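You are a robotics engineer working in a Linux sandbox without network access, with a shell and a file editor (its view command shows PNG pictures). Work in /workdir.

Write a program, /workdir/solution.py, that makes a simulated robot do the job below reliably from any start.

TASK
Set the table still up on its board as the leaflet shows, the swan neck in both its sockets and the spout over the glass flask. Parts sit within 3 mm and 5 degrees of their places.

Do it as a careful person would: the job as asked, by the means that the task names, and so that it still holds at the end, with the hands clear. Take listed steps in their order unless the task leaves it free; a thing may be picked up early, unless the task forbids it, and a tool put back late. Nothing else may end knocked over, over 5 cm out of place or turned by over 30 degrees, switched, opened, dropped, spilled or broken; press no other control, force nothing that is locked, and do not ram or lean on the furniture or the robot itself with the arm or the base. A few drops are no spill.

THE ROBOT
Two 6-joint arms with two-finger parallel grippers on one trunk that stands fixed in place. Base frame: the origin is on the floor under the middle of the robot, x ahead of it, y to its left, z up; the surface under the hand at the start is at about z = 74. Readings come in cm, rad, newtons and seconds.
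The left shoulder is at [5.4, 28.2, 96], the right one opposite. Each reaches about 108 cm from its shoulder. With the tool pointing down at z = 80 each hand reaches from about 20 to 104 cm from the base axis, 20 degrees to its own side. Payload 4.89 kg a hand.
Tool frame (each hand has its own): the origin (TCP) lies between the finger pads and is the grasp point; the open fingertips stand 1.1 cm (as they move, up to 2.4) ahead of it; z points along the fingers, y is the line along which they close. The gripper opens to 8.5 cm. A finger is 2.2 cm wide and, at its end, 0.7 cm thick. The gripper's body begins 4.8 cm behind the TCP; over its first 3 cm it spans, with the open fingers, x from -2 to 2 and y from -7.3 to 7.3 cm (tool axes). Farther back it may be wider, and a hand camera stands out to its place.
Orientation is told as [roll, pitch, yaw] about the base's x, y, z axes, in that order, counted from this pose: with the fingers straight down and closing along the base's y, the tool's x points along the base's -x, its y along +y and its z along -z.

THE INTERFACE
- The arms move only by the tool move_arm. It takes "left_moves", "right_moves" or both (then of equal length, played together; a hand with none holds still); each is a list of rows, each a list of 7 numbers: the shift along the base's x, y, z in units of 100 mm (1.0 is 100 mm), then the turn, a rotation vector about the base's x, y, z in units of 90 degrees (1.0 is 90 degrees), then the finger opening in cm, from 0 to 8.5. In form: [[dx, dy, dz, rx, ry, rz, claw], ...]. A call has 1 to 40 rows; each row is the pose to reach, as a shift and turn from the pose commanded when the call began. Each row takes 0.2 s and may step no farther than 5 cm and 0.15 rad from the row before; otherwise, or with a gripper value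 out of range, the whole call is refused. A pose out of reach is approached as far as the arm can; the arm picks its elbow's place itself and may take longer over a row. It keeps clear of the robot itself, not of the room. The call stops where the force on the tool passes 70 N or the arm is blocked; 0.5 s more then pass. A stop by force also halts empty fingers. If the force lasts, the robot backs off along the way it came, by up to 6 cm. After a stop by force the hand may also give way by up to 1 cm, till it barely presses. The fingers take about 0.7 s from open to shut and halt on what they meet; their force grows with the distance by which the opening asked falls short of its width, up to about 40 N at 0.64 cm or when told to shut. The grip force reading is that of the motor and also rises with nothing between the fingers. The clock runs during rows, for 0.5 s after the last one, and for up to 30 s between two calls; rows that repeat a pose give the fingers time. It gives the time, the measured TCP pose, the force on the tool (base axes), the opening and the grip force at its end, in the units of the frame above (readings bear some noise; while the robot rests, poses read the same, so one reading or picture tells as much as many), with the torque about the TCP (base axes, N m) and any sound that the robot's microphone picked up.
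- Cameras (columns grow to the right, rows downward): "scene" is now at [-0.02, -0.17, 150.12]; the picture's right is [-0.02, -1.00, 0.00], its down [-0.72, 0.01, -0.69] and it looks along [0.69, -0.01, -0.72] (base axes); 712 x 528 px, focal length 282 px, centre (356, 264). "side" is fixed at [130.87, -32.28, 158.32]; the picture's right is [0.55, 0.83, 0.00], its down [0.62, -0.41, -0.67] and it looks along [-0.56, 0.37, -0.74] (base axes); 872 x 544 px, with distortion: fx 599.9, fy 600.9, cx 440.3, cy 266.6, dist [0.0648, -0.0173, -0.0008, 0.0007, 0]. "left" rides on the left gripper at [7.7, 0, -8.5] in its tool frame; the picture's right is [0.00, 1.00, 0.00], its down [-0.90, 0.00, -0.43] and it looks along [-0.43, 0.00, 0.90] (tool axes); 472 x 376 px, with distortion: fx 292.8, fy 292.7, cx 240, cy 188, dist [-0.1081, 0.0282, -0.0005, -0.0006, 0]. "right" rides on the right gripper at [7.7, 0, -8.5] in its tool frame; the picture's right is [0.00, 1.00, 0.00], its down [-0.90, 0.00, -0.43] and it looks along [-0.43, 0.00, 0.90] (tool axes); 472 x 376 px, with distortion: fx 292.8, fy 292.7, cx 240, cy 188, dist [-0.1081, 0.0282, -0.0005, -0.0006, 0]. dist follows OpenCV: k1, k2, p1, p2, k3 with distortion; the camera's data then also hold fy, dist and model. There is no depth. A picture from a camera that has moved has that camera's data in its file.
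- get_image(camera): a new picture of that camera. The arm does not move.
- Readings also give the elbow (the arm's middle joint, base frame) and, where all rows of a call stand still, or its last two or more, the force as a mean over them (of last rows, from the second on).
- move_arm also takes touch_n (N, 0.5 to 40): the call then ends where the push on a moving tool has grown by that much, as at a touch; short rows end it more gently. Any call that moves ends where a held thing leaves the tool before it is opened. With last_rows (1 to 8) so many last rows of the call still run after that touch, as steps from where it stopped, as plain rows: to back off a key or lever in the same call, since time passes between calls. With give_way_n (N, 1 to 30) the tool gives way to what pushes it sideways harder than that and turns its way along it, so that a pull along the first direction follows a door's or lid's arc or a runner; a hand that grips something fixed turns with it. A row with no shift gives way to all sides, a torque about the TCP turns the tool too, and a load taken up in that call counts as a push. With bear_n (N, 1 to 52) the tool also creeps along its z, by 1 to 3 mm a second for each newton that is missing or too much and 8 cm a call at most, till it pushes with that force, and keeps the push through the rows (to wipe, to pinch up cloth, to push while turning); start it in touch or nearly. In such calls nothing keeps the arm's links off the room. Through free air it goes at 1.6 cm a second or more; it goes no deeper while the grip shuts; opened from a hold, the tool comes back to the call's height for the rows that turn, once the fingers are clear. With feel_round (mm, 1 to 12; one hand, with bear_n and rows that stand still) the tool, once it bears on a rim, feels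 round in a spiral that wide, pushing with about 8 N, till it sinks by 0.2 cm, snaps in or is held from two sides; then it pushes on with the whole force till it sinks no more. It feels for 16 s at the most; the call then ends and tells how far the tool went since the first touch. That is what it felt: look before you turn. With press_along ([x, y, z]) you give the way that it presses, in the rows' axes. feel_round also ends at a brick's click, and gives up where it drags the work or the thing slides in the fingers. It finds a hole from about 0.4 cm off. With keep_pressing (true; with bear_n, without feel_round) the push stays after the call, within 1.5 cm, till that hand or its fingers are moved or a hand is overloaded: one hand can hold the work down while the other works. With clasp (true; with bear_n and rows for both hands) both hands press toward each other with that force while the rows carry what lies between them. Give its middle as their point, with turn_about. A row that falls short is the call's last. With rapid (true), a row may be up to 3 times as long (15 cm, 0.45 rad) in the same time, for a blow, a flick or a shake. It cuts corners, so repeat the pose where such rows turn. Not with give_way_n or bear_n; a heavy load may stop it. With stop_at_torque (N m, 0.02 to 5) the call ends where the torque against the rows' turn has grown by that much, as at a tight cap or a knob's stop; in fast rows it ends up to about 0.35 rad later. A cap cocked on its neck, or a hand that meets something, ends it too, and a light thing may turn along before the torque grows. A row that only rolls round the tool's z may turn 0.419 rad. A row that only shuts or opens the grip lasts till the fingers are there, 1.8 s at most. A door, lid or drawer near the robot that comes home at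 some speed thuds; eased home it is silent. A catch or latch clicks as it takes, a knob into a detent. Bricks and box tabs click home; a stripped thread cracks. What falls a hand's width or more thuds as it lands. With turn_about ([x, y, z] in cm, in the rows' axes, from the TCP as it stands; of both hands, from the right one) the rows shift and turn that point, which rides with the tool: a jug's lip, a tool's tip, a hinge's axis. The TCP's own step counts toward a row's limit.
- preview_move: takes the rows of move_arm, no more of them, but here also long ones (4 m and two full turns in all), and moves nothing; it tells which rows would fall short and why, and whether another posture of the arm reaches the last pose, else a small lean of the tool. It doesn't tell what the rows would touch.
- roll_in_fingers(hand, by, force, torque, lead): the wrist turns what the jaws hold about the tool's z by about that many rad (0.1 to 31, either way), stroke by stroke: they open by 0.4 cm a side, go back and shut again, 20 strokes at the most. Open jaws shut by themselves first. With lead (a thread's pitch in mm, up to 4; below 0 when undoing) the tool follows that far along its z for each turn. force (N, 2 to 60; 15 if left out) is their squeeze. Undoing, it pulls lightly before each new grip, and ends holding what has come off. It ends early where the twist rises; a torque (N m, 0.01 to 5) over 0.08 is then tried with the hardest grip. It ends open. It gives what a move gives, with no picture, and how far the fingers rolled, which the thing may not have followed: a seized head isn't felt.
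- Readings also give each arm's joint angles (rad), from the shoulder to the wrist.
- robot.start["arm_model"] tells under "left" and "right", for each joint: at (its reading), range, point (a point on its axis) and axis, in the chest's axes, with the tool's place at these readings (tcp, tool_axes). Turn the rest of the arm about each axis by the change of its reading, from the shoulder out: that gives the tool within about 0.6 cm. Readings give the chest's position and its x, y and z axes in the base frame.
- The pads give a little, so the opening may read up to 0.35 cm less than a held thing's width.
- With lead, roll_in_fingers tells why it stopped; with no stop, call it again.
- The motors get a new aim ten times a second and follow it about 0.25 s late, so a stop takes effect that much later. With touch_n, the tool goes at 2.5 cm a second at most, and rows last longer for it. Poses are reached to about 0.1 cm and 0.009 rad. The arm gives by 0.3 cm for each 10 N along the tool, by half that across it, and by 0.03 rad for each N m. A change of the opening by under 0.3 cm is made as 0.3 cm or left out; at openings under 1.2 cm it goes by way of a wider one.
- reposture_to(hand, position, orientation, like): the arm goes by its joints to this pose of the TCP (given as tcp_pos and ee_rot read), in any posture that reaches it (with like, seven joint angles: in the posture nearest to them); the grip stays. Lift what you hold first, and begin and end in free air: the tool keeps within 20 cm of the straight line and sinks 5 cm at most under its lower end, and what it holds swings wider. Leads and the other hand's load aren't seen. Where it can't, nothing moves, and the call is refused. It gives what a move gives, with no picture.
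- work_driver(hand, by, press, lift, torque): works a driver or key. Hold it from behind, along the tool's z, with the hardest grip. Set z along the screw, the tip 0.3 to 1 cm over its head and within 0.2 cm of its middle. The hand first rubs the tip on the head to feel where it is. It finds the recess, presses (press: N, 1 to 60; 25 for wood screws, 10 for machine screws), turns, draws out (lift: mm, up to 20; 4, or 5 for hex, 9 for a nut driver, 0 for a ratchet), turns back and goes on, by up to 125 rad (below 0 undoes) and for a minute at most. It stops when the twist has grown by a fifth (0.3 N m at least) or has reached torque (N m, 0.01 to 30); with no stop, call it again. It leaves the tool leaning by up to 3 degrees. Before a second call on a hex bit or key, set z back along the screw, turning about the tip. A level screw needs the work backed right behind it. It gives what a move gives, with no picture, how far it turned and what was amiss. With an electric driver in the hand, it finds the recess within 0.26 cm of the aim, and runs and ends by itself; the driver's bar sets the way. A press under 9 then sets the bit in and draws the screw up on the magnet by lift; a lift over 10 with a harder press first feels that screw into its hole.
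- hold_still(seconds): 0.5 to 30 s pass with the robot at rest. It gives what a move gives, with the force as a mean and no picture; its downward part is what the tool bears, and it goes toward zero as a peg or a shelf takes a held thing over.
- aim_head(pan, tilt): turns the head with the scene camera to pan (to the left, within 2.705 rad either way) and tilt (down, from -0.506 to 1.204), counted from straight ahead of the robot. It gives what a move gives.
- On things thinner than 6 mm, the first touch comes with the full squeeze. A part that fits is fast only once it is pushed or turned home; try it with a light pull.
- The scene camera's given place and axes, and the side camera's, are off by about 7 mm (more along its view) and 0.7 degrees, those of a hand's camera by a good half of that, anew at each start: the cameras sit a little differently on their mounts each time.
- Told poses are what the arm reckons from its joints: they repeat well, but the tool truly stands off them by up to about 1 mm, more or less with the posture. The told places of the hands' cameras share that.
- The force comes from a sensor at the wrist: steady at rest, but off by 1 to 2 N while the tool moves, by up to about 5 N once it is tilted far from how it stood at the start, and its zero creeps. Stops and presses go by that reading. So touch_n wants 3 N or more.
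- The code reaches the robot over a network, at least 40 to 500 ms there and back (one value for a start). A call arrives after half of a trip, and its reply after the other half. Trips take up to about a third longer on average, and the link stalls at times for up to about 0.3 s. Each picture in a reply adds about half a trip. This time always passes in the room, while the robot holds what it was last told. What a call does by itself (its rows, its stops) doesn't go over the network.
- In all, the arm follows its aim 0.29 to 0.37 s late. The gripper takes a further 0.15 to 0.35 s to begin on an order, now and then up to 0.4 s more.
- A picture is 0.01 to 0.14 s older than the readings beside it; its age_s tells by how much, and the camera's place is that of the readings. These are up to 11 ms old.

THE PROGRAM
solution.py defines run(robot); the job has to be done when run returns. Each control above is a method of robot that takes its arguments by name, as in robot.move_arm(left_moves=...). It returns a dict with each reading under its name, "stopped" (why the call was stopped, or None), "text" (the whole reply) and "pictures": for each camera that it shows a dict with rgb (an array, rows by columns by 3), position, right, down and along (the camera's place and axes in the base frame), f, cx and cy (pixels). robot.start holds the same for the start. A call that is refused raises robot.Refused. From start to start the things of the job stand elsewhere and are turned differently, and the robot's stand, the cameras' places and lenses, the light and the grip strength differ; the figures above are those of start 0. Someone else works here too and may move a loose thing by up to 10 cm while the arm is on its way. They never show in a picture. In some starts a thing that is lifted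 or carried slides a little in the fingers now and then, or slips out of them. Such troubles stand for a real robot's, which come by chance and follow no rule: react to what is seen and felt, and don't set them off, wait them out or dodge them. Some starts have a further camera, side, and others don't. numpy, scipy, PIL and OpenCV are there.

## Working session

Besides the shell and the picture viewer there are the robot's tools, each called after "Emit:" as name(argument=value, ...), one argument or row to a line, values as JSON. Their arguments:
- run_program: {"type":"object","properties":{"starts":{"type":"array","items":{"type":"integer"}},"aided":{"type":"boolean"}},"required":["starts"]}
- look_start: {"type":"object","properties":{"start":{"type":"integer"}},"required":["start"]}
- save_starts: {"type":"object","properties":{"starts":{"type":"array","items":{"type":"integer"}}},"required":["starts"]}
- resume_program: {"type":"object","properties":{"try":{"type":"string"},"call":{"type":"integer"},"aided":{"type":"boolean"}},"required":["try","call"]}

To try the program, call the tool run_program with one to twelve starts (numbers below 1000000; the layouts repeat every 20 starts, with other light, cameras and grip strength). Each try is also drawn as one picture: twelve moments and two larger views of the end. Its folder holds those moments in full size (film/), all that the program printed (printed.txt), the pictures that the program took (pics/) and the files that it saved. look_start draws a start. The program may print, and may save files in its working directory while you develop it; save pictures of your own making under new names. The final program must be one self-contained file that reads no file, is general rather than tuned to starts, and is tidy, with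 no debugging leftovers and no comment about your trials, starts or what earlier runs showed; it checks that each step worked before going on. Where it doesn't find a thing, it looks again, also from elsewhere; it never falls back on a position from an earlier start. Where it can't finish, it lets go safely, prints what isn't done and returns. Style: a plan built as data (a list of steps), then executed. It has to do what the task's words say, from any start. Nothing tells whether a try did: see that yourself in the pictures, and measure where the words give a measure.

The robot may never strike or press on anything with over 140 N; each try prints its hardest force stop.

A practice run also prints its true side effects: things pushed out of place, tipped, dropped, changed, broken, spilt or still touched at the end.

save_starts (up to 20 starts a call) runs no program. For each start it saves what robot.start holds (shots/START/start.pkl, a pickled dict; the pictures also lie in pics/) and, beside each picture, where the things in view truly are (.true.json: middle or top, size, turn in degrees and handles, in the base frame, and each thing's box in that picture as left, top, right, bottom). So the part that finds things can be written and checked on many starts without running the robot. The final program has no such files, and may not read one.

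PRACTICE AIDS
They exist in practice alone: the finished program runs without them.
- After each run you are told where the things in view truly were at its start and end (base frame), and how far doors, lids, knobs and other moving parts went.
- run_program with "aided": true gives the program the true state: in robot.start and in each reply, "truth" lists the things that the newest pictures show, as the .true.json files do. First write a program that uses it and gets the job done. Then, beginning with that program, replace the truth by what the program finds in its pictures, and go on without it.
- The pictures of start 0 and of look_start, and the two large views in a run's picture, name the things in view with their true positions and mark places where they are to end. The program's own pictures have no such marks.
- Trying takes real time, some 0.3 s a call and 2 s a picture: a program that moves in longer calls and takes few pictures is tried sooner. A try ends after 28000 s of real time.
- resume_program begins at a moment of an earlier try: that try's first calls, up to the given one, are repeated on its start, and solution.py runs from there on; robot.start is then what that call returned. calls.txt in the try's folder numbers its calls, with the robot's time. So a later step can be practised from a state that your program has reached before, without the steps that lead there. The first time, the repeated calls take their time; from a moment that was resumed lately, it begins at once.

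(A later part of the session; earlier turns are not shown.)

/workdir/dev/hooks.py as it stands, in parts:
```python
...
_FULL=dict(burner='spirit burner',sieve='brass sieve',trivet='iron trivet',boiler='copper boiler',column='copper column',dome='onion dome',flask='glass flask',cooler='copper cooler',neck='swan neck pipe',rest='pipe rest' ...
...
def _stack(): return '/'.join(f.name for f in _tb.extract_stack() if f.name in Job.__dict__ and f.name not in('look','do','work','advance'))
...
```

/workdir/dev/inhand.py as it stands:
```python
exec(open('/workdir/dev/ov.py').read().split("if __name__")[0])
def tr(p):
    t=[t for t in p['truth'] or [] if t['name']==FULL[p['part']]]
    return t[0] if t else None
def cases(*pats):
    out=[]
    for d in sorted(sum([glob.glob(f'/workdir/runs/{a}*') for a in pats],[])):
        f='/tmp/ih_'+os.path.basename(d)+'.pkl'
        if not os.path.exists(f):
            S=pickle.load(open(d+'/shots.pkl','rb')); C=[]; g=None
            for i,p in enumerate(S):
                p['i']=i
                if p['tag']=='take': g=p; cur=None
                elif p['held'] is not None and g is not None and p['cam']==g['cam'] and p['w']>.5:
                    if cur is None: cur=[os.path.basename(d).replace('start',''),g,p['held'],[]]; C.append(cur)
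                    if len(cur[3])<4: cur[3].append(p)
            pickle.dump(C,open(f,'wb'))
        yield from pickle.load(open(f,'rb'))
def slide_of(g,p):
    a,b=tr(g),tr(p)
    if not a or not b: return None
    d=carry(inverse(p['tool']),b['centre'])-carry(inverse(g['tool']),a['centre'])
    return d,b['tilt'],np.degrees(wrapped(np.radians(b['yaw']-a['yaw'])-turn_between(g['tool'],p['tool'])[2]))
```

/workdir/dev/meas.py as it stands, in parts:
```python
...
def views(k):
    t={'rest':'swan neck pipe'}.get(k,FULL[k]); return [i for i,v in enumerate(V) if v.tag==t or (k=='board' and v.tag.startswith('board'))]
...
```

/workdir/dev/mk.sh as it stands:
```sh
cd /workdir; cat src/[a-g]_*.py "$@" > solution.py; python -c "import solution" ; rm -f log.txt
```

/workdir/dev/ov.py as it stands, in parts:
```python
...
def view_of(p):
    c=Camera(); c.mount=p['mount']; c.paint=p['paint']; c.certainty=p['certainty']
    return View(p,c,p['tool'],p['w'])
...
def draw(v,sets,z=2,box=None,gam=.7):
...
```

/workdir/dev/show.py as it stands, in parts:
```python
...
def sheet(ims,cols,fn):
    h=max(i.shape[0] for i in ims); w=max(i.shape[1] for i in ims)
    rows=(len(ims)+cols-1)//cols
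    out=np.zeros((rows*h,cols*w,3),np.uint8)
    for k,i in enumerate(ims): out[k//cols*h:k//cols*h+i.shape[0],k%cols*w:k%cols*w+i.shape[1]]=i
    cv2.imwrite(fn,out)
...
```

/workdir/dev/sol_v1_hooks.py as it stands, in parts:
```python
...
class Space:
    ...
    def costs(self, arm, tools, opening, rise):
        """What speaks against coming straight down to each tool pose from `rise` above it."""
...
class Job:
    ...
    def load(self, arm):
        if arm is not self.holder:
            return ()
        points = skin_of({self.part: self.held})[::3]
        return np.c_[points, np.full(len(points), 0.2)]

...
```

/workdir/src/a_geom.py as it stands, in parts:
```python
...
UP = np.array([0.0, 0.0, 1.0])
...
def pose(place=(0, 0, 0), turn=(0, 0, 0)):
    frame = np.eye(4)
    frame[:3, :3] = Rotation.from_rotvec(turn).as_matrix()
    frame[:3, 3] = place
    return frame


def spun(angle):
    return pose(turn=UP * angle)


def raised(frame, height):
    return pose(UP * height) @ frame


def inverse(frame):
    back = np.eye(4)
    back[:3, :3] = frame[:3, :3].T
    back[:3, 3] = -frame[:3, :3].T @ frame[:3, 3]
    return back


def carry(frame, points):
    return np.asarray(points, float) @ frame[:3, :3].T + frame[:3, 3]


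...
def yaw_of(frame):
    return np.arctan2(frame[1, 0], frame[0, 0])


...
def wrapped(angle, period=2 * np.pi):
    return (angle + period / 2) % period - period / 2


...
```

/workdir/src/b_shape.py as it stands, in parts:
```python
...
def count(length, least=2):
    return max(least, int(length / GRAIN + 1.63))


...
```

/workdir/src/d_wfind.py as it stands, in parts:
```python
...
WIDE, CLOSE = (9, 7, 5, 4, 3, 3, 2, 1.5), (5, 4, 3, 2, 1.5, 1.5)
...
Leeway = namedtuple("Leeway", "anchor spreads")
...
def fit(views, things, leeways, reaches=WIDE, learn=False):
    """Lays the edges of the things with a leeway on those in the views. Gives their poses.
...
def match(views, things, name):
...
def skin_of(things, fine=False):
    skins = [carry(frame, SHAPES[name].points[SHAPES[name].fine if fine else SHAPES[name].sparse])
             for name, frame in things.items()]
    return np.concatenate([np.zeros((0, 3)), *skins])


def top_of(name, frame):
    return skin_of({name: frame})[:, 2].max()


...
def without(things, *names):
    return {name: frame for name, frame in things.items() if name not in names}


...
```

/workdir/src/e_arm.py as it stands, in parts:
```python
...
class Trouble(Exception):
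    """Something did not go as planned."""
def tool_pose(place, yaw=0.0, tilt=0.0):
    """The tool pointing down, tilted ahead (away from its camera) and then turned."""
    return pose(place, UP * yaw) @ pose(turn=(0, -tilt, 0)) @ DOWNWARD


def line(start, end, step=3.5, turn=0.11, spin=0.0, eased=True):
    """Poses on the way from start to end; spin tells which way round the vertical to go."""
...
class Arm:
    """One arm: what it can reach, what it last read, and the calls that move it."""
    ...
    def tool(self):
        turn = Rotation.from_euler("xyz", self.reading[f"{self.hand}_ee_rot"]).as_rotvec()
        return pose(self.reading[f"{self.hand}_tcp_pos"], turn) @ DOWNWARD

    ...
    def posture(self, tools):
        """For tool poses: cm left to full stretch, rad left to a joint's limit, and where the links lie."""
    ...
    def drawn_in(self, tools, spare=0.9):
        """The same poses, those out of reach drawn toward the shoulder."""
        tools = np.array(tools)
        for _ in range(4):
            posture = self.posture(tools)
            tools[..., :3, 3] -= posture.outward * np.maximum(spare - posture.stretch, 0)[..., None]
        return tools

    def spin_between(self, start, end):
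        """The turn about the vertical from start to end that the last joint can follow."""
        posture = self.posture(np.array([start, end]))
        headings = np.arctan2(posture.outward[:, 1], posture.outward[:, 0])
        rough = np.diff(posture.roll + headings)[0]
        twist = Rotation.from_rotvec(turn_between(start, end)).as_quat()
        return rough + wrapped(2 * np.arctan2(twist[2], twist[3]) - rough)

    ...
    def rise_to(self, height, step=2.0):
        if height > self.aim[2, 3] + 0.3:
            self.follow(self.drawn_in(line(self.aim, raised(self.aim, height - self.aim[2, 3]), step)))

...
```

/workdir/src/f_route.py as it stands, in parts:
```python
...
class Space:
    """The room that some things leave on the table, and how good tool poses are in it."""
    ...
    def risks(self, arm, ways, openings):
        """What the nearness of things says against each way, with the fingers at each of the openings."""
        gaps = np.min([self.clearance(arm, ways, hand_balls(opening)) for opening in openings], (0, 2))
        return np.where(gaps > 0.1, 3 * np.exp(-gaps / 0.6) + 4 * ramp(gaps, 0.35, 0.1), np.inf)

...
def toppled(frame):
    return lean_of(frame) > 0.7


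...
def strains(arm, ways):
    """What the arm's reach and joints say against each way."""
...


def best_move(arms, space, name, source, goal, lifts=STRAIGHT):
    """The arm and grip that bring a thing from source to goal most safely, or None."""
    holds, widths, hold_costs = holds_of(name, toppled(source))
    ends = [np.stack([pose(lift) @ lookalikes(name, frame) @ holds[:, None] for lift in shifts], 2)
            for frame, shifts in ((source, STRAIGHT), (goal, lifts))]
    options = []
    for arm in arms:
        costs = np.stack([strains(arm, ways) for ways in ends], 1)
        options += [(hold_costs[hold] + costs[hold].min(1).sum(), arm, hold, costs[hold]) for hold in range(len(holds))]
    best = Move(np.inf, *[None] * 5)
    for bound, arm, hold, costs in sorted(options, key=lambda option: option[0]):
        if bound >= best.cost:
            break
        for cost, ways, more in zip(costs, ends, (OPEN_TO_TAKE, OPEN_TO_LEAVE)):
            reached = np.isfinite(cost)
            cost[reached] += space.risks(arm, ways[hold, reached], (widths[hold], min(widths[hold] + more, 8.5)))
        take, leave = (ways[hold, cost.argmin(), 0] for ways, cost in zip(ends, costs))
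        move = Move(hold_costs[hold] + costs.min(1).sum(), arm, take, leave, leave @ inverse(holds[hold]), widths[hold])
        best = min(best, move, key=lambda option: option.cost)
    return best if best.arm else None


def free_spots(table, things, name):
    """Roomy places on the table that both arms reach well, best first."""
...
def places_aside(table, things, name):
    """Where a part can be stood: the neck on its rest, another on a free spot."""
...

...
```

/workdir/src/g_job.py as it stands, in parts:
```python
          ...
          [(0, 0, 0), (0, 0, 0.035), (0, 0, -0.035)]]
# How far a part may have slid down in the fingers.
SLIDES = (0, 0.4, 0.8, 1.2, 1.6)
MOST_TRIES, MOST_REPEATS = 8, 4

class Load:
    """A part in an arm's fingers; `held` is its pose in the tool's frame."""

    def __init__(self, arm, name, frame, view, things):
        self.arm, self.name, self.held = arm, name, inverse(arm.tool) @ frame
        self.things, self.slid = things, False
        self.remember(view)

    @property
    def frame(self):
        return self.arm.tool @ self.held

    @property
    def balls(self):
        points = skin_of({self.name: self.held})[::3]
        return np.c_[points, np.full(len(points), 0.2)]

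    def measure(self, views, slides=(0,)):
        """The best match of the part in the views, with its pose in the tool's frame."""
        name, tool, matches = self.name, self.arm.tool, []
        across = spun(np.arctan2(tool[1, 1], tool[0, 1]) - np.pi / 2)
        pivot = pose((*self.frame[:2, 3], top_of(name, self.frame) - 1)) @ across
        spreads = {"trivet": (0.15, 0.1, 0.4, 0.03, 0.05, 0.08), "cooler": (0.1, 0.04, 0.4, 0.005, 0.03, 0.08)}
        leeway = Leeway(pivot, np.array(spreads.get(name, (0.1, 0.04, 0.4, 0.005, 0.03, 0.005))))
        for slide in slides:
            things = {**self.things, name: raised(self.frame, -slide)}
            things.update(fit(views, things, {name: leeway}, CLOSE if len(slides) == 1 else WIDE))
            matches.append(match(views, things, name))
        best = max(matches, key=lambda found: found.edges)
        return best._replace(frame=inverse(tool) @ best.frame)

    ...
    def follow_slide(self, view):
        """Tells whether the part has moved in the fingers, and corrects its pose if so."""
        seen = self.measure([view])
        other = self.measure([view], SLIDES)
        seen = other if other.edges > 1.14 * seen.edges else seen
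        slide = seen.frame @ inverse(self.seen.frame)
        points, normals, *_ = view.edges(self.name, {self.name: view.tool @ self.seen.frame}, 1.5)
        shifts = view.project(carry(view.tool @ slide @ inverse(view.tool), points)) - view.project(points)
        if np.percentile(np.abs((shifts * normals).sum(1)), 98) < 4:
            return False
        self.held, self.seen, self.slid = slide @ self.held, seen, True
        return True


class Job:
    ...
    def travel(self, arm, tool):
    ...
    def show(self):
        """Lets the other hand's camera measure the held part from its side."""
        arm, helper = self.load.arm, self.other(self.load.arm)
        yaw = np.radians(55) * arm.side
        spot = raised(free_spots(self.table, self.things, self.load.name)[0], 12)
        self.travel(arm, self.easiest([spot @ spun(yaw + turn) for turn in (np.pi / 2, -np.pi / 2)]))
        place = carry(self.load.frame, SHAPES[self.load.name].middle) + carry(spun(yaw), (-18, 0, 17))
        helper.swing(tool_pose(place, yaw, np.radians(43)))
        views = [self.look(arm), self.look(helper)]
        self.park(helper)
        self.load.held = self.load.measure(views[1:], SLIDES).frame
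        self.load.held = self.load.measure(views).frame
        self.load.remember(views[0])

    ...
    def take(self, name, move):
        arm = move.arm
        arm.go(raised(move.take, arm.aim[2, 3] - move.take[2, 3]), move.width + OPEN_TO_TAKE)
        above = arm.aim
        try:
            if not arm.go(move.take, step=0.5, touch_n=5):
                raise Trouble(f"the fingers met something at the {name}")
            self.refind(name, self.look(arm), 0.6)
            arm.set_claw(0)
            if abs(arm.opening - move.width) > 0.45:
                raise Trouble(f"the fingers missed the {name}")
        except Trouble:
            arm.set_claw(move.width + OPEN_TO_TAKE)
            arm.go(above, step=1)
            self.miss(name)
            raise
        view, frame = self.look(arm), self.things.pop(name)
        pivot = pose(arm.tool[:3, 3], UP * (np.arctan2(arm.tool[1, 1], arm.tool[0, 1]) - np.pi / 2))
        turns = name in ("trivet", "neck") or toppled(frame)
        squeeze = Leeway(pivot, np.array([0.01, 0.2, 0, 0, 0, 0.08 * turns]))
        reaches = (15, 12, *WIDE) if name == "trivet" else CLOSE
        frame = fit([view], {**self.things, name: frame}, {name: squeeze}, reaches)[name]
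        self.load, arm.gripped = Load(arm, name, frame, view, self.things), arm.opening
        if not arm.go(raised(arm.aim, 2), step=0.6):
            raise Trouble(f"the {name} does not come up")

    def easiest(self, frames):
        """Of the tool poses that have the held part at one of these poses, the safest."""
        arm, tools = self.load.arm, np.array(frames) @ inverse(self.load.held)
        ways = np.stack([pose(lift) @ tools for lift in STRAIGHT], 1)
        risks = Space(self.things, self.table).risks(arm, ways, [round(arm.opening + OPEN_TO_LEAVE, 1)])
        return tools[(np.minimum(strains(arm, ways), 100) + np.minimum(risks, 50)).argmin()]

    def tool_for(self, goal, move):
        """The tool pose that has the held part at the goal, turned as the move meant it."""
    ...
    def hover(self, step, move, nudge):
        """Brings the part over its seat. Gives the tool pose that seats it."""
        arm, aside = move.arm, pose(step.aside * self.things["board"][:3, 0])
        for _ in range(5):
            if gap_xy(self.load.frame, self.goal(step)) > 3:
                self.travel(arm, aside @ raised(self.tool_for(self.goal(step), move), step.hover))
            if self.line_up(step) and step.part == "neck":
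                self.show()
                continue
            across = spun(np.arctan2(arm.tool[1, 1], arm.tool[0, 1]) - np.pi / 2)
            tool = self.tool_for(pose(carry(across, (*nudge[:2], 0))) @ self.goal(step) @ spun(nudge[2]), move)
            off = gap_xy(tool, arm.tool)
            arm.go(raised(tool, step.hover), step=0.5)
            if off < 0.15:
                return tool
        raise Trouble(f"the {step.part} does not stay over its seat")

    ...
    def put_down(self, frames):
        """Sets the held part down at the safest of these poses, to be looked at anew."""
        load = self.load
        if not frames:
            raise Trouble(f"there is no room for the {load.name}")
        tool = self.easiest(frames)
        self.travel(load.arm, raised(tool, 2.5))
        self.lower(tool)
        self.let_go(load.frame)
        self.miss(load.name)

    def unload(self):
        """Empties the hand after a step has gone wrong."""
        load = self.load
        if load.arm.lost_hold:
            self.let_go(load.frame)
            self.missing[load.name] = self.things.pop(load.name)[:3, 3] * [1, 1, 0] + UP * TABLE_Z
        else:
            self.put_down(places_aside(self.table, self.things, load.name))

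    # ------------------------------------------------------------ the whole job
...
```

```bash
cd /workdir && cat > /tmp/t13.py <<'E'
exec(open('/workdir/dev/inhand.py').read())
class A: pass
def load_of(g,held):
    a=A(); a.tool=g['tool']; L=Load(a,g['part'],g['tool']@held,view_of(g),without(g['things'],g['part'])); return a,L
for run,g,held,P in cases('01[1-9]','02'):
    if g['part']!=sys.argv[1] or not P: continue
    p=P[0]; s=slide_of(g,p)
    if s is None: continue
    a,L=load_of(g,held); a.tool=p['tool']; L.things=without(p['things'],g['part']); v=view_of(p); out=[]
    h0=L.held
    for yaw in (0,-.09,.09):
        L.held=h0@spun(yaw); m=L.measure([v],SLIDES[:4]); d=m.frame@inverse(L.seen.frame)
        out.append('e%.2f y%5.1f z%.2f'%(m.edges,np.degrees(wrapped(yaw_of(a.tool@m.frame)-yaw_of(a.tool@L.seen.frame))),(m.frame-L.seen.frame)[2,3]))
    print(run,p['i'],'true z%.1f t%d y%.0f'%(s[0][2],s[1],s[2]),'ref %.2f |'%L.seen.edges,' | '.join(out),flush=True)
E
(python /tmp/t13.py cooler > /tmp/o1.txt & python /tmp/t13.py trivet > /tmp/o2.txt; wait); cat /tmp/o1.txt; awk '$6!="y0" && $6!="y-0" && $6!="y1" && $6!="y-1"' /tmp/o2.txt
```

```text
011_6 69 true z-0.0 t0 y-1 ref 0.63 | e0.47 y  2.1 z0.04 | e0.42 y -0.8 z0.07 | e0.47 y  3.1 z0.10
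011_8 69 true z-0.0 t0 y0 ref 0.74 | e0.68 y  0.1 z-0.02 | e0.68 y -0.0 z-0.01 | e0.63 y  1.6 z-0.02
011_3 26 true z0.2 t1 y4 ref 0.78 | e0.77 y  3.8 z0.15 | e0.73 y -3.1 z0.15 | e0.77 y  3.9 z0.14Traceback (most recent call last):
  File "/tmp/t13.py", line 5, in <module>
    for run,g,held,P in cases('01[1-9]','02'):
                        ~~~~~^^^^^^^^^^^^^^^^
  File "<string>", line 10, in cases
FileNotFoundError: [Errno 2] No such file or directory: '/workdir/runs/012_start4/shots.pkl'
Traceback (most recent call last):
  File "/tmp/t13.py", line 5, in <module>
    for run,g,held,P in cases('01[1-9]','02'):
                        ~~~~~^^^^^^^^^^^^^^^^
  File "<string>", line 10, in cases
FileNotFoundError: [Errno 2] No such file or directory: '/workdir/runs/012_start4/shots.pkl'
```

```bash
cd /workdir && sed -i "s|        if not os.path.exists(f):|        if not os.path.exists(d+'/shots.pkl') and not os.path.exists(f): continue\n        if not os.path.exists(f):|" dev/inhand.py && (python /tmp/t13.py cooler > /tmp/o1.txt & python /tmp/t13.py trivet > /tmp/o2.txt; wait); cat /tmp/o1.txt; awk '$6!="y0" && $6!="y-0" && $6!="y1" && $6!="y-1"' /tmp/o2.txt
```

```text
011_6 69 true z-0.0 t0 y-1 ref 0.63 | e0.47 y  2.1 z0.04 | e0.42 y -0.8 z0.07 | e0.47 y  3.1 z0.10
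011_8 69 true z-0.0 t0 y0 ref 0.74 | e0.68 y  0.1 z-0.02 | e0.68 y -0.0 z-0.01 | e0.63 y  1.6 z-0.02
017_10 72 true z0.0 t0 y0 ref 0.68 | e0.65 y -0.2 z0.01 | e0.61 y -4.4 z0.01 | e0.63 y  3.5 z0.01
017_13 69 true z-0.0 t0 y-1 ref 0.63 | e0.60 y  0.6 z0.04 | e0.60 y -0.3 z0.03 | e0.60 y  0.8 z0.04
017_15 69 true z-0.0 t0 y1 ref 0.68 | e0.64 y  0.3 z-0.02 | e0.61 y -2.3 z-0.03 | e0.61 y  5.9 z-0.03
017_4 74 true z-0.0 t0 y1 ref 0.67 | e0.65 y  0.3 z-0.01 | e0.61 y -4.4 z-0.01 | e0.60 y  5.2 z-0.01
019_0 77 true z0.0 t0 y1 ref 0.70 | e0.63 y  0.4 z-0.01 | e0.59 y -5.0 z-0.02 | e0.59 y  3.3 z-0.02
019_2 77 true z-0.0 t0 y-1 ref 0.72 | e0.65 y -0.0 z-0.05 | e0.63 y -5.5 z-0.05 | e0.63 y  2.7 z-0.05
019_3 83 true z0.2 t0 y-4 ref 0.64 | e0.67 y -1.1 z0.17 | e0.70 y -4.2 z0.17 | e0.67 y  3.9 z0.17
019_5 76 true z0.0 t0 y-0 ref 0.65 | e0.64 y -0.6 z-0.02 | e0.62 y -5.0 z-0.02 | e0.62 y  3.8 z-0.02
019_7 91 true z0.1 t0 y1 ref 0.57 | e0.59 y  0.8 z-0.18 | e0.59 y  0.8 z-0.19 | e0.57 y  6.0 z-0.20
019_9 79 true z1.1 t0 y-3 ref 0.75 | e0.68 y -1.7 z1.08 | e0.68 y -1.9 z1.06 | e0.64 y  4.2 z1.07
021_21 140 true z0.5 t1 y-4 ref 0.66 | e0.62 y  0.7 z0.42 | e0.65 y -4.4 z0.42 | e0.61 y  3.5 z0.42
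021_26 114 true z0.0 t0 y-1 ref 0.63 | e0.65 y -0.2 z-0.01 | e0.59 y -4.8 z-0.01 | e0.65 y -0.1 z-0.01
011_3 26 true z0.2 t1 y4 ref 0.78 | e0.77 y  3.8 z0.15 | e0.73 y -3.1 z0.15 | e0.77 y  3.9 z0.14
017_9 26 true z0.6 t1 y-4 ref 0.81 | e0.78 y -4.0 z0.56 | e0.78 y -4.1 z0.56 | e0.76 y  2.7 z0.56
019_3 26 true z0.2 t1 y4 ref 0.78 | e0.75 y  3.7 z0.16 | e0.71 y -4.3 z0.16 | e0.75 y  3.9 z0.15
```

```bash
cd /workdir && python - <<'E'
p='src/g_job.py'; s=open(p).read()
def rep(a,b):
    global s
    assert s.count(a)==1,(s.count(a),a)
    s=s.replace(a,b)
i=s.index("    def measure(self"); j=s.index("        slide = seen.frame @ inverse(self.seen.frame)")
s=s[:i]+'''    def measure(self, views, guesses, reaches=CLOSE):
        """The best match of the part in the views, fitted from guesses of its pose in the tool's frame."""
        name, tool, matches = self.name, self.arm.tool, []
        pivot = pose((*self.frame[:2, 3], top_of(name, self.frame) - 1)) @ self.arm.across
        leeway = Leeway(pivot, np.array(PLAY.get(name, USUAL_PLAY)))
        for guess in guesses:
            things = {**self.things, name: tool @ guess}
            things.update(fit(views, things, {name: leeway}, reaches))
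            matches.append(match(views, things, name))
        best = max(matches, key=lambda found: found.edges)
        return best._replace(frame=inverse(tool) @ best.frame)

    def measure_slid(self, views):
        return self.measure(views, [inverse(self.arm.tool) @ raised(self.frame, -slide) for slide in SLIDES], WIDE)

    def remember(self, view):
        """Keeps how the part shows in the hand's own camera while its pose is known."""
        self.seen = self.measure([view], [self.held])

    def follow_slide(self, view):
        """Tells whether the part has moved in the fingers, and corrects its pose if so."""
        seen, other = self.measure([view], [self.held]), self.measure_slid([view])
        seen = other if other.edges > 1.14 * seen.edges else seen
        if self.name in PLAY:
            other = self.measure([view], [seen.frame @ spun(twist) for twist in TWISTS])
            seen = other if other.edges > 1.03 * seen.edges else seen
'''+s[j:]
rep('''# How far a part may have slid down in the fingers.
SLIDES = (0, 0.4, 0.8, 1.2, 1.6)
''','''# How far a part may have slid down and turned in the fingers, and its play about such a guess.
SLIDES, TWISTS = (0, 0.4, 0.8, 1.2, 1.6), (-0.1, -0.05, 0, 0.05, 0.1)
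USUAL_PLAY = (0.1, 0.04, 0.4, 0.005, 0.03, 0.005)
PLAY = {"trivet": (0.15, 0.1, 0.4, 0.03, 0.05, 0.08), "cooler": (0.1, 0.04, 0.4, 0.005, 0.03, 0.08)}
''')
rep('''        self.load.held = self.load.measure(views[1:], SLIDES).frame
        self.load.held = self.load.measure(views).frame
''','''        self.load.held = self.load.measure(views, [self.load.measure_slid(views[1:]).frame]).frame
''')
rep('''        pivot = pose(arm.tool[:3, 3], UP * (np.arctan2(arm.tool[1, 1], arm.tool[0, 1]) - np.pi / 2))
        turns = name in ("trivet", "neck") or toppled(frame)
        squeeze = Leeway(pivot, np.array([0.01, 0.2, 0, 0, 0, 0.08 * turns]))
''','''        turns = name in ("trivet", "neck") or toppled(frame)
        squeeze = Leeway(pose(arm.tool[:3, 3]) @ arm.across, np.array([0.01, 0.2, 0, 0, 0, 0.08 * turns]))
''')
rep('''            across = spun(np.arctan2(arm.tool[1, 1], arm.tool[0, 1]) - np.pi / 2)
            tool = self.tool_for(pose(carry(across, ''','''            tool = self.tool_for(pose(carry(arm.across, ''')
open(p,'w').write(s)
p='src/e_arm.py'; s=open(p).read()
rep('''    @property
    def opening(self):''','''    @property
    def across(self):
        """The turn about the vertical that lays the y axis along the line in which the fingers close."""
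        return spun(np.arctan2(self.tool[1, 1], self.tool[0, 1]) - np.pi / 2)

    @property
    def opening(self):''')
open(p,'w').write(s)
E
cat > /tmp/t14.py <<'E'
exec(open('/workdir/dev/inhand.py').read())
class A:
    across=Arm.across
for run,g,held,P in cases('01[1-9]','02'):
    if g['part'] not in sys.argv[1:] or not P: continue
    a=A(); a.tool=g['tool']; L=Load(a,g['part'],g['tool']@held,view_of(g),without(g['things'],g['part'])); out=[]
    for p in P[:3]:
        s=slide_of(g,p)
        if s is None: continue
        a.tool=p['tool']; L.things=without(p['things'],g['part']); sl=L.follow_slide(view_of(p))
        y=np.degrees(wrapped(yaw_of(a.tool@L.held)-yaw_of(a.tool@held))); z=(L.held-held)[2,3]
        out.append('%s y%.0f/%.1f z%.1f/%.2f'%('*' if sl else ' ',s[2],y,s[0][2],z)+(' !!' if abs(y-s[2])>2 else ''))
    print(g['part'][:3],run,' | '.join(out),flush=True)
E
(python /tmp/t14.py cooler > /tmp/o1.txt & python /tmp/t14.py trivet > /tmp/o2.txt; wait); cat /tmp/o1.txt; grep -E '\*|!!' /tmp/o2.txt
```

```text
coo 011_6   y-1/0.0 z-0.0/0.00 | * y0/2.9 z-0.0/0.07 !!
coo 011_8   y0/0.0 z-0.0/0.00 |   y0/0.0 z0.0/0.00
coo 017_10   y0/0.0 z0.0/0.00 |   y0/0.0 z0.0/0.00
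coo 017_13   y-1/0.0 z-0.0/0.00 |   y-1/0.0 z-0.0/0.00
coo 017_15   y1/0.0 z-0.0/0.00 |   y1/0.0 z0.0/0.00
coo 017_4   y1/0.0 z-0.0/-0.00 |   y1/0.0 z0.0/-0.00
coo 019_0   y1/0.0 z0.0/0.00 |   y1/0.0 z0.0/0.00
coo 019_2   y-1/0.0 z-0.0/0.00 |   y-1/0.0 z0.0/0.00
coo 019_3 * y-4/-4.3 z0.2/0.16 | * y-4/-4.7 z0.1/0.17 |   y-3/-4.7 z0.1/0.17
coo 019_5   y-0/0.0 z0.0/0.00 |   y-0/0.0 z0.0/0.00
coo 019_7   y1/0.0 z0.1/0.00 |   y-0/0.0 z0.1/0.00
coo 019_9 * y-3/-1.7 z1.1/1.08 |   y-3/-1.7 z1.0/1.08
coo 021_21 * y-4/-4.5 z0.5/0.41 |   y-3/-4.5 z0.5/0.41 |   y-4/-4.5 z0.4/0.41
coo 021_26   y-1/0.0 z0.0/0.00 |   y-1/0.0 z0.0/0.00
tri 011_0 * y0/0.8 z0.0/0.16 |   y0/0.8 z-0.1/0.16 |   y0/0.8 z-0.1/0.16
tri 011_3 * y4/3.7 z0.2/0.14 |   y4/3.7 z0.1/0.14 |   y4/3.7 z0.1/0.14
tri 011_4 * y-0/-1.5 z0.0/0.12 |   y-0/-1.5 z0.0/0.12 |   y-0/-1.5 z0.0/0.12
tri 011_5 * y-0/-0.5 z-0.0/0.02 |   y-0/-0.5 z0.0/0.02 |   y-0/-0.5 z0.0/0.02
tri 017_0 * y-1/-2.2 z0.2/0.24 |   y-1/-2.2 z0.2/0.24 |   y-1/-2.2 z0.3/0.24
tri 017_9 * y-4/-4.0 z0.6/0.56 |   y-4/-4.0 z0.5/0.56 |   y-4/-4.0 z0.5/0.56
tri 019_0 * y0/1.2 z0.1/0.14 |   y0/1.2 z0.1/0.14
tri 019_3 * y4/3.7 z0.2/0.16 |   y4/3.7 z0.1/0.16 |   y4/3.7 z0.1/0.16
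tri 020_4 * y-0/4.0 z0.5/0.06 !! |   y-0/4.0 z0.4/0.06 !! |   y-1/4.0 z0.5/0.06 !!
```

```bash
cd /workdir && cat > /tmp/t15.py <<'E'
exec(open('/workdir/dev/inhand.py').read())
class A:
    across=Arm.across
ims=[]
for run,g,held,P in cases('011_start6','020_start4'):
    if (run,g['part']) not in (('011_6','cooler'),('020_4','trivet')): continue
    a=A(); a.tool=g['tool']; L=Load(a,g['part'],g['tool']@held,view_of(g),without(g['things'],g['part']))
    ims.append(draw(view_of(g),[({L.name:a.tool@L.seen.frame},(0,0,255))],1.7))
    for p in P[:2]:
        a.tool=p['tool']; L.things=without(p['things'],g['part']); sl=L.follow_slide(view_of(p)); print(run,p['i'],p['tag'],sl,slide_of(g,p),L.seen.edges)
    ims.append(draw(view_of(p),[({L.name:a.tool@L.seen.frame},(0,0,255))],1.7))
sheet(ims[:4],2,'dev/a.png')
E
python /tmp/t15.py
```

```text
011_6 69 seat/line_up False (array([-0.00240291,  0.03482528, -0.04097202]), 0, np.float64(-0.5570932514153132)) 0.6294705754301144
011_6 70 seat True (array([ 0.01849436,  0.07145033, -0.01060905]), 0, np.float64(0.44290674858467544)) 0.5162660705164854
020_4 55 seat/hover/line_up True (array([-0.023962  ,  0.11491149,  0.5099366 ]), 8, np.float64(-0.1017005381073836)) 0.7495795258353228
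020_4 56 seat/hover/line_up False (array([0.01458157, 0.1152898 , 0.44796759]), 2, np.float64(-0.004099845450642892)) 0.7495795258353228
```

View /workdir/dev/a.png

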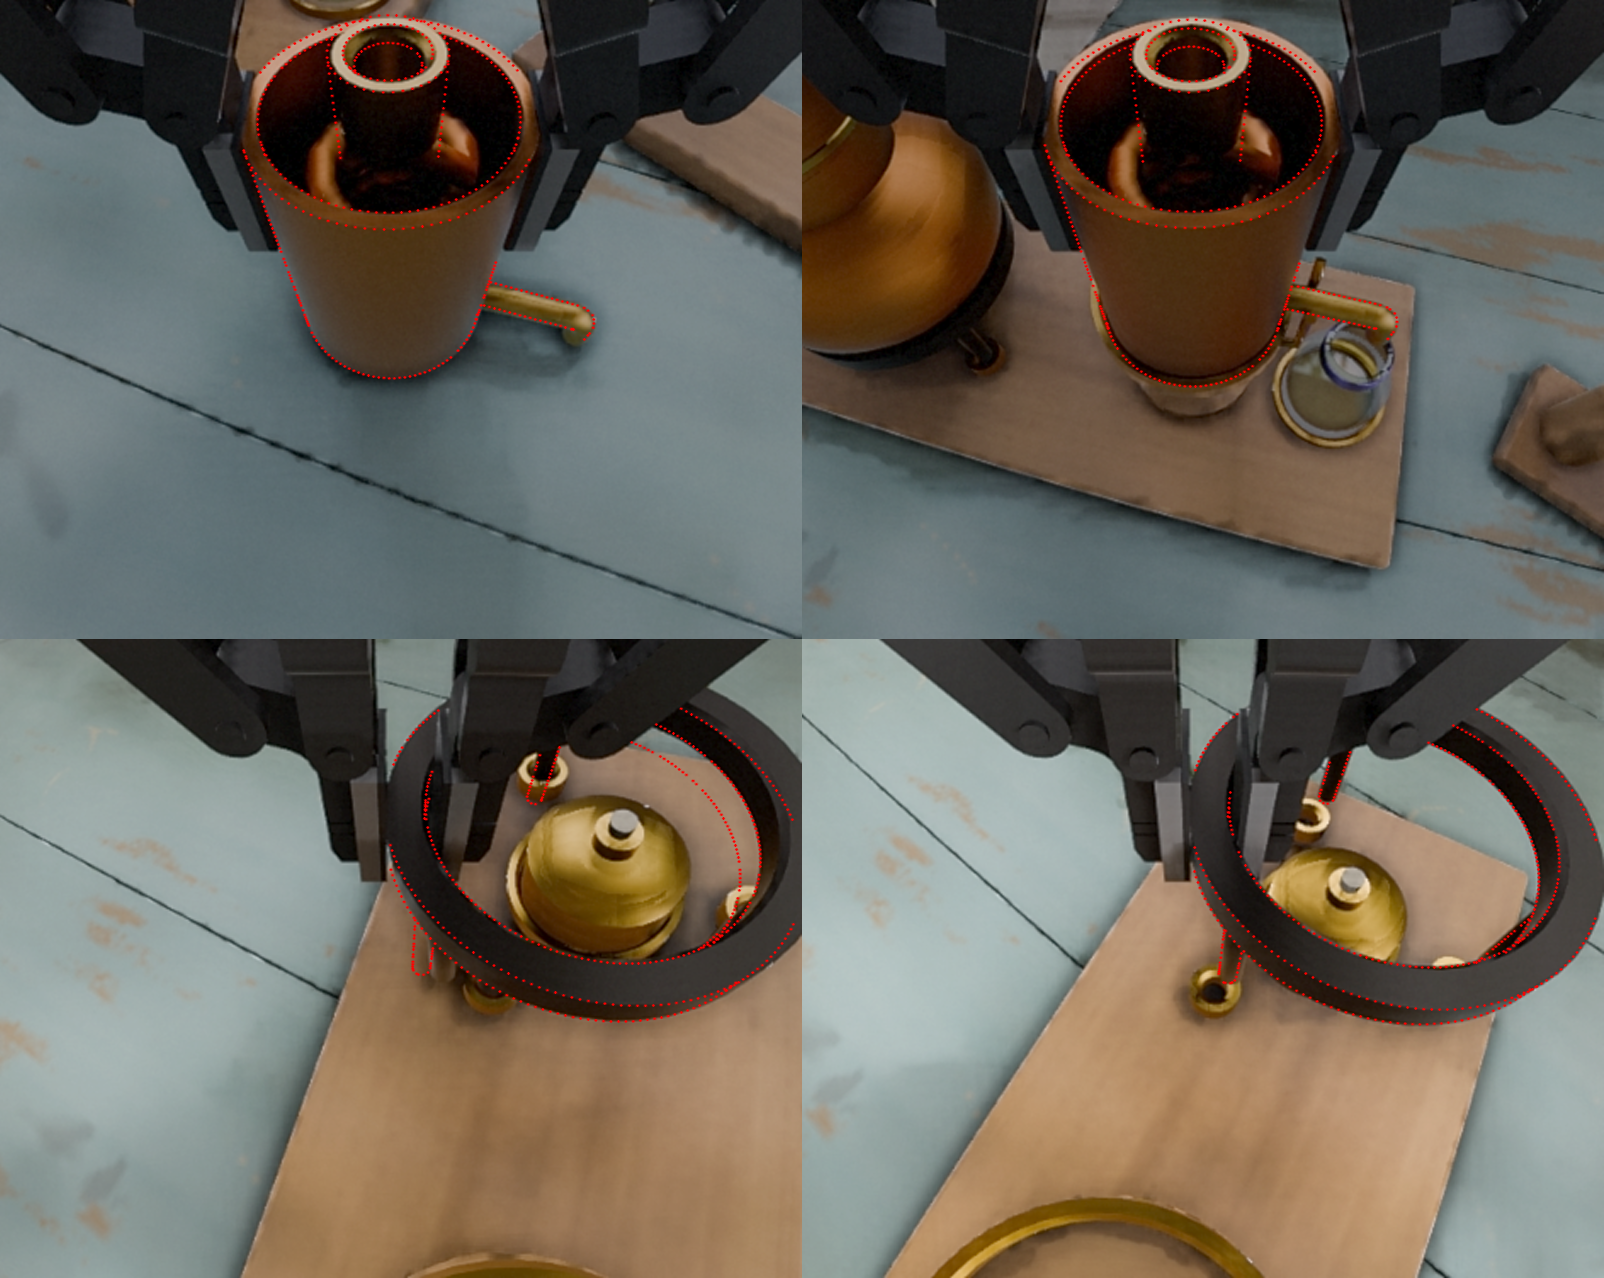

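View /workdir/runs/021_start24/film.png

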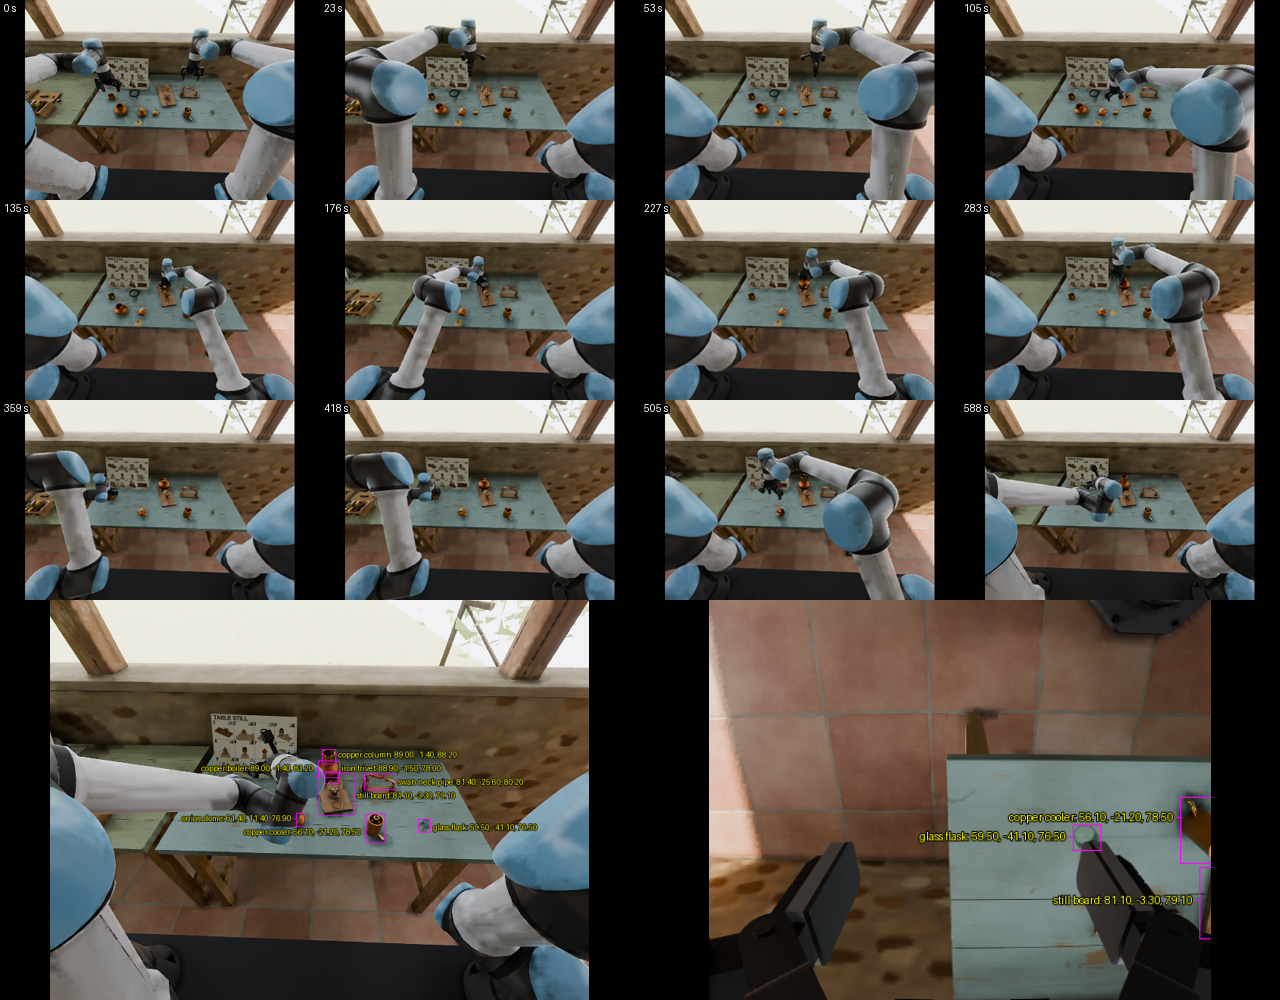

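```bash
cd /workdir && grep -E "^ *(246|247|248|249)\b" runs/021_start24/calls.txt | cut -c1-600; ls runs/021_start24; python - <<'E'
import pickle,numpy as np
s=pickle.load(open('shots/4/start.pkl','rb')); print(s['arm_model']['left']['range'])
E
```

```text
246 540.8 s move_arm
247 549.8 s move_arm
248 551.3 s move_arm
249 553.6 s move_arm
calls.txt
film
film.png
log.txt
pics
printed.txt
shots.pkl
solution.py
[[-2.96706, 2.96706], [-1.65806, 1.95477], [0.0, 0.0], [0.03491, 2.86234], [-1.15192, 4.76475], [-2.96706, 2.96706], [-3.05433, 3.05433]]
```

```bash
cd /workdir && python - <<'E'
p='src/f_route.py'; s=open(p).read()
def rep(a,b):
    global s
    assert s.count(a)==1,(s.count(a),a)
    s=s.replace(a,b)
rep('''        best = min(best, move, key=lambda option: option.cost)
''','''        across = line(raised(take, 10), raised(leave, 10), spin=arm.spin_between(take, leave))
        if move.cost < best.cost and arm.posture(arm.drawn_in(across)).slack.min() > 0.02:
            best = move
''')
open(p,'w').write(s)
p='src/g_job.py'; s=open(p).read()
rep('''    """A part in an arm's fingers; `held` is its pose in the tool's frame."""
''','''    """A part in an arm's fingers; `held` is its pose in the tool's frame, `source` the pose it was taken from."""
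''')
rep("self.things, self.slid = things, False","self.source, self.things, self.slid = frame, things, False")
rep('''        return tools[(np.minimum(strains(arm, ways), 100) + np.minimum(risks, 50)).argmin()]
''','''        costs = strains(arm, ways) + risks
        return tools[costs.argmin() if np.isfinite(costs).any() else -1]
''')
rep('''"""Of the tool poses that have the held part at one of these poses, the safest."""''','''"""Of the tool poses that have the held part at one of these poses, the safest, or else the last."""''')
rep('''        load = self.load
        if not frames:
            raise Trouble(f"there is no room for the {load.name}")
        tool = self.easiest(frames)
''','''        load, tool = self.load, self.easiest(frames)
''')
rep('''            self.put_down(places_aside(self.table, self.things, load.name))
''','''            self.put_down([*places_aside(self.table, self.things, load.name), load.source])
''')
open(p,'w').write(s)
E
sh dev/mk.sh; grep -n "def show" -A 14 src/g_job.py
```

```text
231:    def show(self):
232-        """Lets the other hand's camera measure the held part from its side."""
233-        arm, helper = self.load.arm, self.other(self.load.arm)
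234-        yaw = np.radians(55) * arm.side
235-        spot = raised(free_spots(self.table, self.things, self.load.name)[0], 12)
236-        self.travel(arm, self.easiest([spot @ spun(yaw + turn) for turn in (np.pi / 2, -np.pi / 2)]))
237-        place = carry(self.load.frame, SHAPES[self.load.name].middle) + carry(spun(yaw), (-18, 0, 17))
238-        helper.swing(tool_pose(place, yaw, np.radians(43)))
239-        views = [self.look(arm), self.look(helper)]
240-        self.park(helper)
241-        self.load.held = self.load.measure(views, [self.load.measure_slid(views[1:]).frame]).frame
242-        self.load.remember(views[0])
243-
244-    # ------------------------------------------------------------ handling
245-
```

```bash
cd /workdir && cat > dev/topple.py <<'E'

import random as _rnd
_DROPS=None; _fo=Arm.follow
_SETS=[['burner','sieve','neck'],['flask','dome'],['cooler','boiler','neck'],['column','flask','neck']]
def _follow(self,way,claw=None,**o):
    global _DROPS
    j=_J[0]
    if _DROPS is None: _DROPS=list(_SETS[_PICK(j)])
    if j.load and j.load.arm is self and j.load.name in _DROPS and _stack().endswith('hover/travel') and len(way)>8:
        name=j.load.name; _DROPS.remove(name); sp=free_spots(j.table,j.things,name)[0]; opts=[]
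        for yaw in np.radians(range(0,360,45)):
            for sg in (1,-1):
                f=spun(yaw)@pose(turn=(.6*sg,0,0) if name=='neck' else (0,0,0))
                t=(f@inverse(j.load.held)) if name=='neck' else tool_pose((0,0,0),yaw,-.85*sg)
                P=skin_of({name:t@j.load.held}); t=pose(sp[:3,3]-[*P.mean(0)[:2],P[:,2].min()-1.5])@t
                opts.append((float(strains(self,t[None])+Space(j.things,j.table).risks(self,t[None,None],[round(min(8.5,self.opening+3),1)])[0])+_rnd.random(),t))
        c,t=min(opts,key=lambda q:q[0]); j.travel(self,t); g=self.gripped; self.gripped=None; _fo(self,[self.aim]*3,self.opening+3); self.reading=self.robot.hold_still(seconds=2)
        self.rise_to(95); self.gripped=g; self.reading=self.robot.hold_still(seconds=2)
        self.robot.get_image(camera='scene'); t=_T[_FULL[name]]
        print('DROP',name,'-> tilt',t['tilt'],'call',self.robot.n)
        self.reading['stopped']='left the tool'
        raise Trouble('dropped')
    return _fo(self,way,claw,**o)
Arm.follow=_follow
def _PICK(j): return int(abs(j.robot.start['left_tcp_pos'][0])*100)%len(_SETS)
E
sh dev/mk.sh dev/hooks.py dev/topple.py
```

```text
(no output)
```

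Emit:
run_program(
  starts=[21,24,25,28],
  aided=true,
)

```text
start 21: the program ran to its end; ended at 887 s after 369 calls; force stops 0; side effects: none; picture: runs/022_start21/film.png
truly, at the start (base frame, cm): still board middle [71.9, 12.3, 79.1], turned 91.0 degrees; spirit burner middle [51.8, 11.8, 75.7], turned -150.0 degrees; iron trivet middle [70.2, 37.1, 76.2], turned -74.0 degrees; copper boiler middle [55.6, 41.8, 77.5], turned 168.0 degrees; brass sieve middle [52.9, 20.2, 75.7], turned -153.0 degrees; copper column middle [71.5, 48.8, 76.5], turned 101.0 degrees; onion dome middle [50.4, -8.9, 76.9], turned -21.0 degrees; copper cooler middle [60.4, -19.9, 78.5], turned -158.0 degrees; swan neck pipe middle [78.8, -14.3, 80.2], turned -98.0 degrees; glass flask middle [58.6, 0.4, 76.5], turned -131.0 degrees; pipe rest middle [78.8, -14.3, 77.7], turned -98.0 degrees; leaflet middle [95.5, 43.1, 87.3], turned -104.0 degrees
truly, at the end (base frame, cm): still board middle [71.9, 12.3, 79.1], turned 91.0 degrees; spirit burner middle [71.9, 4.3, 77.5], turned -137.0 degrees; iron trivet middle [71.9, 4.2, 78.0], turned -30.0 degrees; copper boiler middle [71.8, 4.2, 83.2], turned 138.0 degrees; brass sieve middle [71.8, 4.3, 86.8], turned 158.0 degrees; copper column middle [71.8, 4.2, 88.2], turned 86.0 degrees; onion dome middle [71.9, 4.2, 92.6], turned -6.0 degrees; copper cooler middle [71.8, 19.0, 86.3], turned 90.0 degrees; swan neck pipe middle [72.3, 10.7, 94.6], turned 85.0 degrees; glass flask middle [71.8, 23.3, 78.3], turned 169.0 degrees
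DROP burner -> tilt 0 call 52
Setback: dropped.
DROP sieve -> tilt 0 call 149
Setback: dropped.
DROP neck -> tilt 97 call 318
Setback: dropped.
The still is set up.
highs col-0.31 | search bur, search sie, slid col, search col=done, slid coo, search coo=done, search nec
final bur 0.14, tri 0.17, boi 0.26, sie 0.24, col 0.26, dom 0.17, fla 0.09, coo 0.02, nec 0.40 y-6 t14

start 24: the program ran to its end; ended at 886 s after 363 calls; force stops 0; side effects: none; picture: runs/022_start24/film.png
truly, at the start (base frame, cm): still board middle [81.1, -3.3, 79.1], turned -167.0 degrees; spirit burner middle [58.9, 5.4, 75.7], turned -84.0 degrees; iron trivet middle [79.5, 26.2, 76.2], turned 1.0 degrees; copper boiler middle [60.5, 34.5, 77.5], turned -73.0 degrees; brass sieve middle [49.0, 18.1, 75.7], turned -178.0 degrees; copper column middle [74.9, 46.8, 76.5], turned -162.0 degrees; onion dome middle [58.2, 16.1, 76.9], turned 126.0 degrees; copper cooler middle [56.1, -21.2, 78.5], turned -144.0 degrees; swan neck pipe middle [81.4, -25.6, 80.2], turned -90.0 degrees; glass flask middle [59.5, -41.1, 76.5], turned 52.0 degrees; pipe rest middle [81.4, -25.6, 77.7], turned -90.0 degrees
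truly, at the end (base frame, cm): still board middle [81.1, -3.3, 79.1], turned -167.0 degrees; spirit burner middle [88.9, -1.5, 77.5], turned -87.0 degrees; iron trivet middle [88.9, -1.5, 78.0], turned -47.0 degrees; copper boiler middle [89.0, -1.5, 83.2], turned -90.0 degrees; brass sieve middle [89.0, -1.5, 86.8], turned 166.0 degrees; copper column middle [89.0, -1.4, 88.2], turned 151.0 degrees; onion dome middle [88.9, -1.4, 92.6], turned 65.0 degrees; copper cooler middle [74.6, -4.8, 86.3], turned -167.0 degrees; swan neck pipe middle [82.6, -2.9, 94.4], turned -167.0 degrees; glass flask middle [70.4, -5.8, 78.3], turned -109.0 degrees
DROP dome -> tilt 0 call 165
Setback: dropped.
DROP flask -> tilt 93 call 218
Setback: dropped.
Setback: the flask is not where it was.
The still is set up.
highs | search dom, search fla, search fla, search fla
final bur 0.01, tri 0.01, boi 0.11, sie 0.11, col 0.15, dom 0.10, fla 0.03, coo 0.05, nec 0.07

start 25: the program ran to its end; ended at 847 s after 402 calls; force stops 0; side effects: none; picture: runs/022_start25/film.png
truly, at the start (base frame, cm): still board middle [92.0, -12.3, 79.1], turned -171.0 degrees; spirit burner middle [65.7, 24.7, 75.7], turned -177.0 degrees; iron trivet middle [77.2, 10.2, 76.2], turned -150.0 degrees; copper boiler middle [56.6, 12.6, 77.5], turned -64.0 degrees; brass sieve middle [65.4, -8.0, 75.7], turned 87.0 degrees; copper column middle [76.0, 31.4, 76.5], turned 98.0 degrees; onion dome middle [53.1, -1.5, 76.9], turned 165.0 degrees; copper cooler middle [55.2, -20.9, 78.5], turned -112.0 degrees; swan neck pipe middle [75.2, -41.4, 80.2], turned -119.0 degrees; glass flask middle [63.4, -42.9, 76.5], turned 163.0 degrees; pipe rest middle [75.2, -41.4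, 77.7], turned -119.0 degrees; leaflet middle [101.1, 23.8, 87.3], turned -92.0 degrees
truly, at the end (base frame, cm): still board middle [92.0, -12.3, 79.1], turned -171.0 degrees; spirit burner middle [99.9, -11.1, 77.5], turned -153.0 degrees; iron trivet middle [100.0, -11.0, 78.0], turned -171.0 degrees; copper boiler middle [100.0, -11.0, 83.2], turned -58.0 degrees; brass sieve middle [100.0, -11.0, 86.8], turned 96.0 degrees; copper column middle [100.0, -11.0, 88.2], turned 78.0 degrees; onion dome middle [99.9, -11.0, 92.6], turned 159.0 degrees; copper cooler middle [86.2, -14.7, 86.3], turned -118.0 degrees; swan neck pipe middle [93.5, -12.0, 94.4], turned -170.0 degrees; glass flask middle [81.2, -14.1, 78.3], turned -171.0 degrees
DROP boiler -> tilt 0 call 94
Setback: dropped.
DROP cooler -> tilt 0 call 233
Setback: dropped.
DROP neck -> tilt 97 call 298
Setback: dropped.
Setback: it slipped out of the fingers.
Setback: it slipped out of the fingers.
The still is set up.
highs | search boi, search coo, slid coo, search coo=done, search nec, search nec, search nec
final bur 0.05, tri 0.11, boi 0.11, sie 0.11, col 0.11, dom 0.05, fla 0.10, coo 0.11 y53, nec 0.07

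start 28: the program ran to its end; ended at 1322 s after 571 calls; force stops 0; side effects: none; picture: runs/022_start28/film.png
truly, at the start (base frame, cm): still board middle [70.7, -8.8, 79.1], turned 6.0 degrees; spirit burner middle [58.5, 3.6, 75.7], turned 77.0 degrees; iron trivet middle [69.5, 25.5, 76.2], turned -124.0 degrees; copper boiler middle [56.5, 40.2, 77.5], turned 86.0 degrees; brass sieve middle [54.8, 17.9, 75.7], turned -128.0 degrees; copper column middle [68.8, 39.6, 76.5], turned 165.0 degrees; onion dome middle [46.7, -12.8, 76.9], turned -154.0 degrees; copper cooler middle [56.3, -34.2, 78.5], turned 81.0 degrees; swan neck pipe middle [66.6, -27.6, 80.2], turned -77.0 degrees; glass flask middle [47.0, -38.2, 76.5], turned 114.0 degrees; pipe rest middle [66.6, -27.6, 77.7], turned -77.0 degrees; leaflet middle [91.9, 30.8, 87.3], turned -100.0 degrees
truly, at the end (base frame, cm): still board middle [70.7, -8.8, 79.1], turned 6.0 degrees; spirit burner middle [62.7, -9.5, 77.5], turned 47.0 degrees; iron trivet middle [62.8, -9.6, 78.0], turned -114.0 degrees; copper boiler middle [62.8, -9.5, 83.2], turned 32.0 degrees; brass sieve middle [62.8, -9.6, 86.8], turned 176.0 degrees; copper column middle [62.8, -9.5, 88.2], turned 125.0 degrees; onion dome middle [62.8, -9.5, 92.6], turned -148.0 degrees; copper cooler middle [77.5, -8.0, 86.3], turned 6.0 degrees; swan neck pipe middle [66.7, -28.2, 80.9], turned -77.0 degrees; glass flask middle [81.6, -7.7, 78.3], turned 134.0 degrees
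DROP burner -> tilt 0 call 52
Setback: dropped.
DROP sieve -> tilt 0 call 149
Setback: dropped.
Setback: it slipped out of the fingers.
Setback: it slipped out of the fingers.
Setback: no grip brings the neck to its place.
Setback: the neck is nowhere to be seen.
Setback: the neck is nowhere to be seen.
Setback: the neck is nowhere to be seen.
Setback: the neck is nowhere to be seen.
Not in place: neck.
highs | search bur, search sie, search coo, search nec, search nec, search nec
final bur 0.14, tri 0.07, boi 0.15, sie 0.07, col 0.15, dom 0.15, fla 0.06, coo 0.15, nec 24.05 y-83 t7
```

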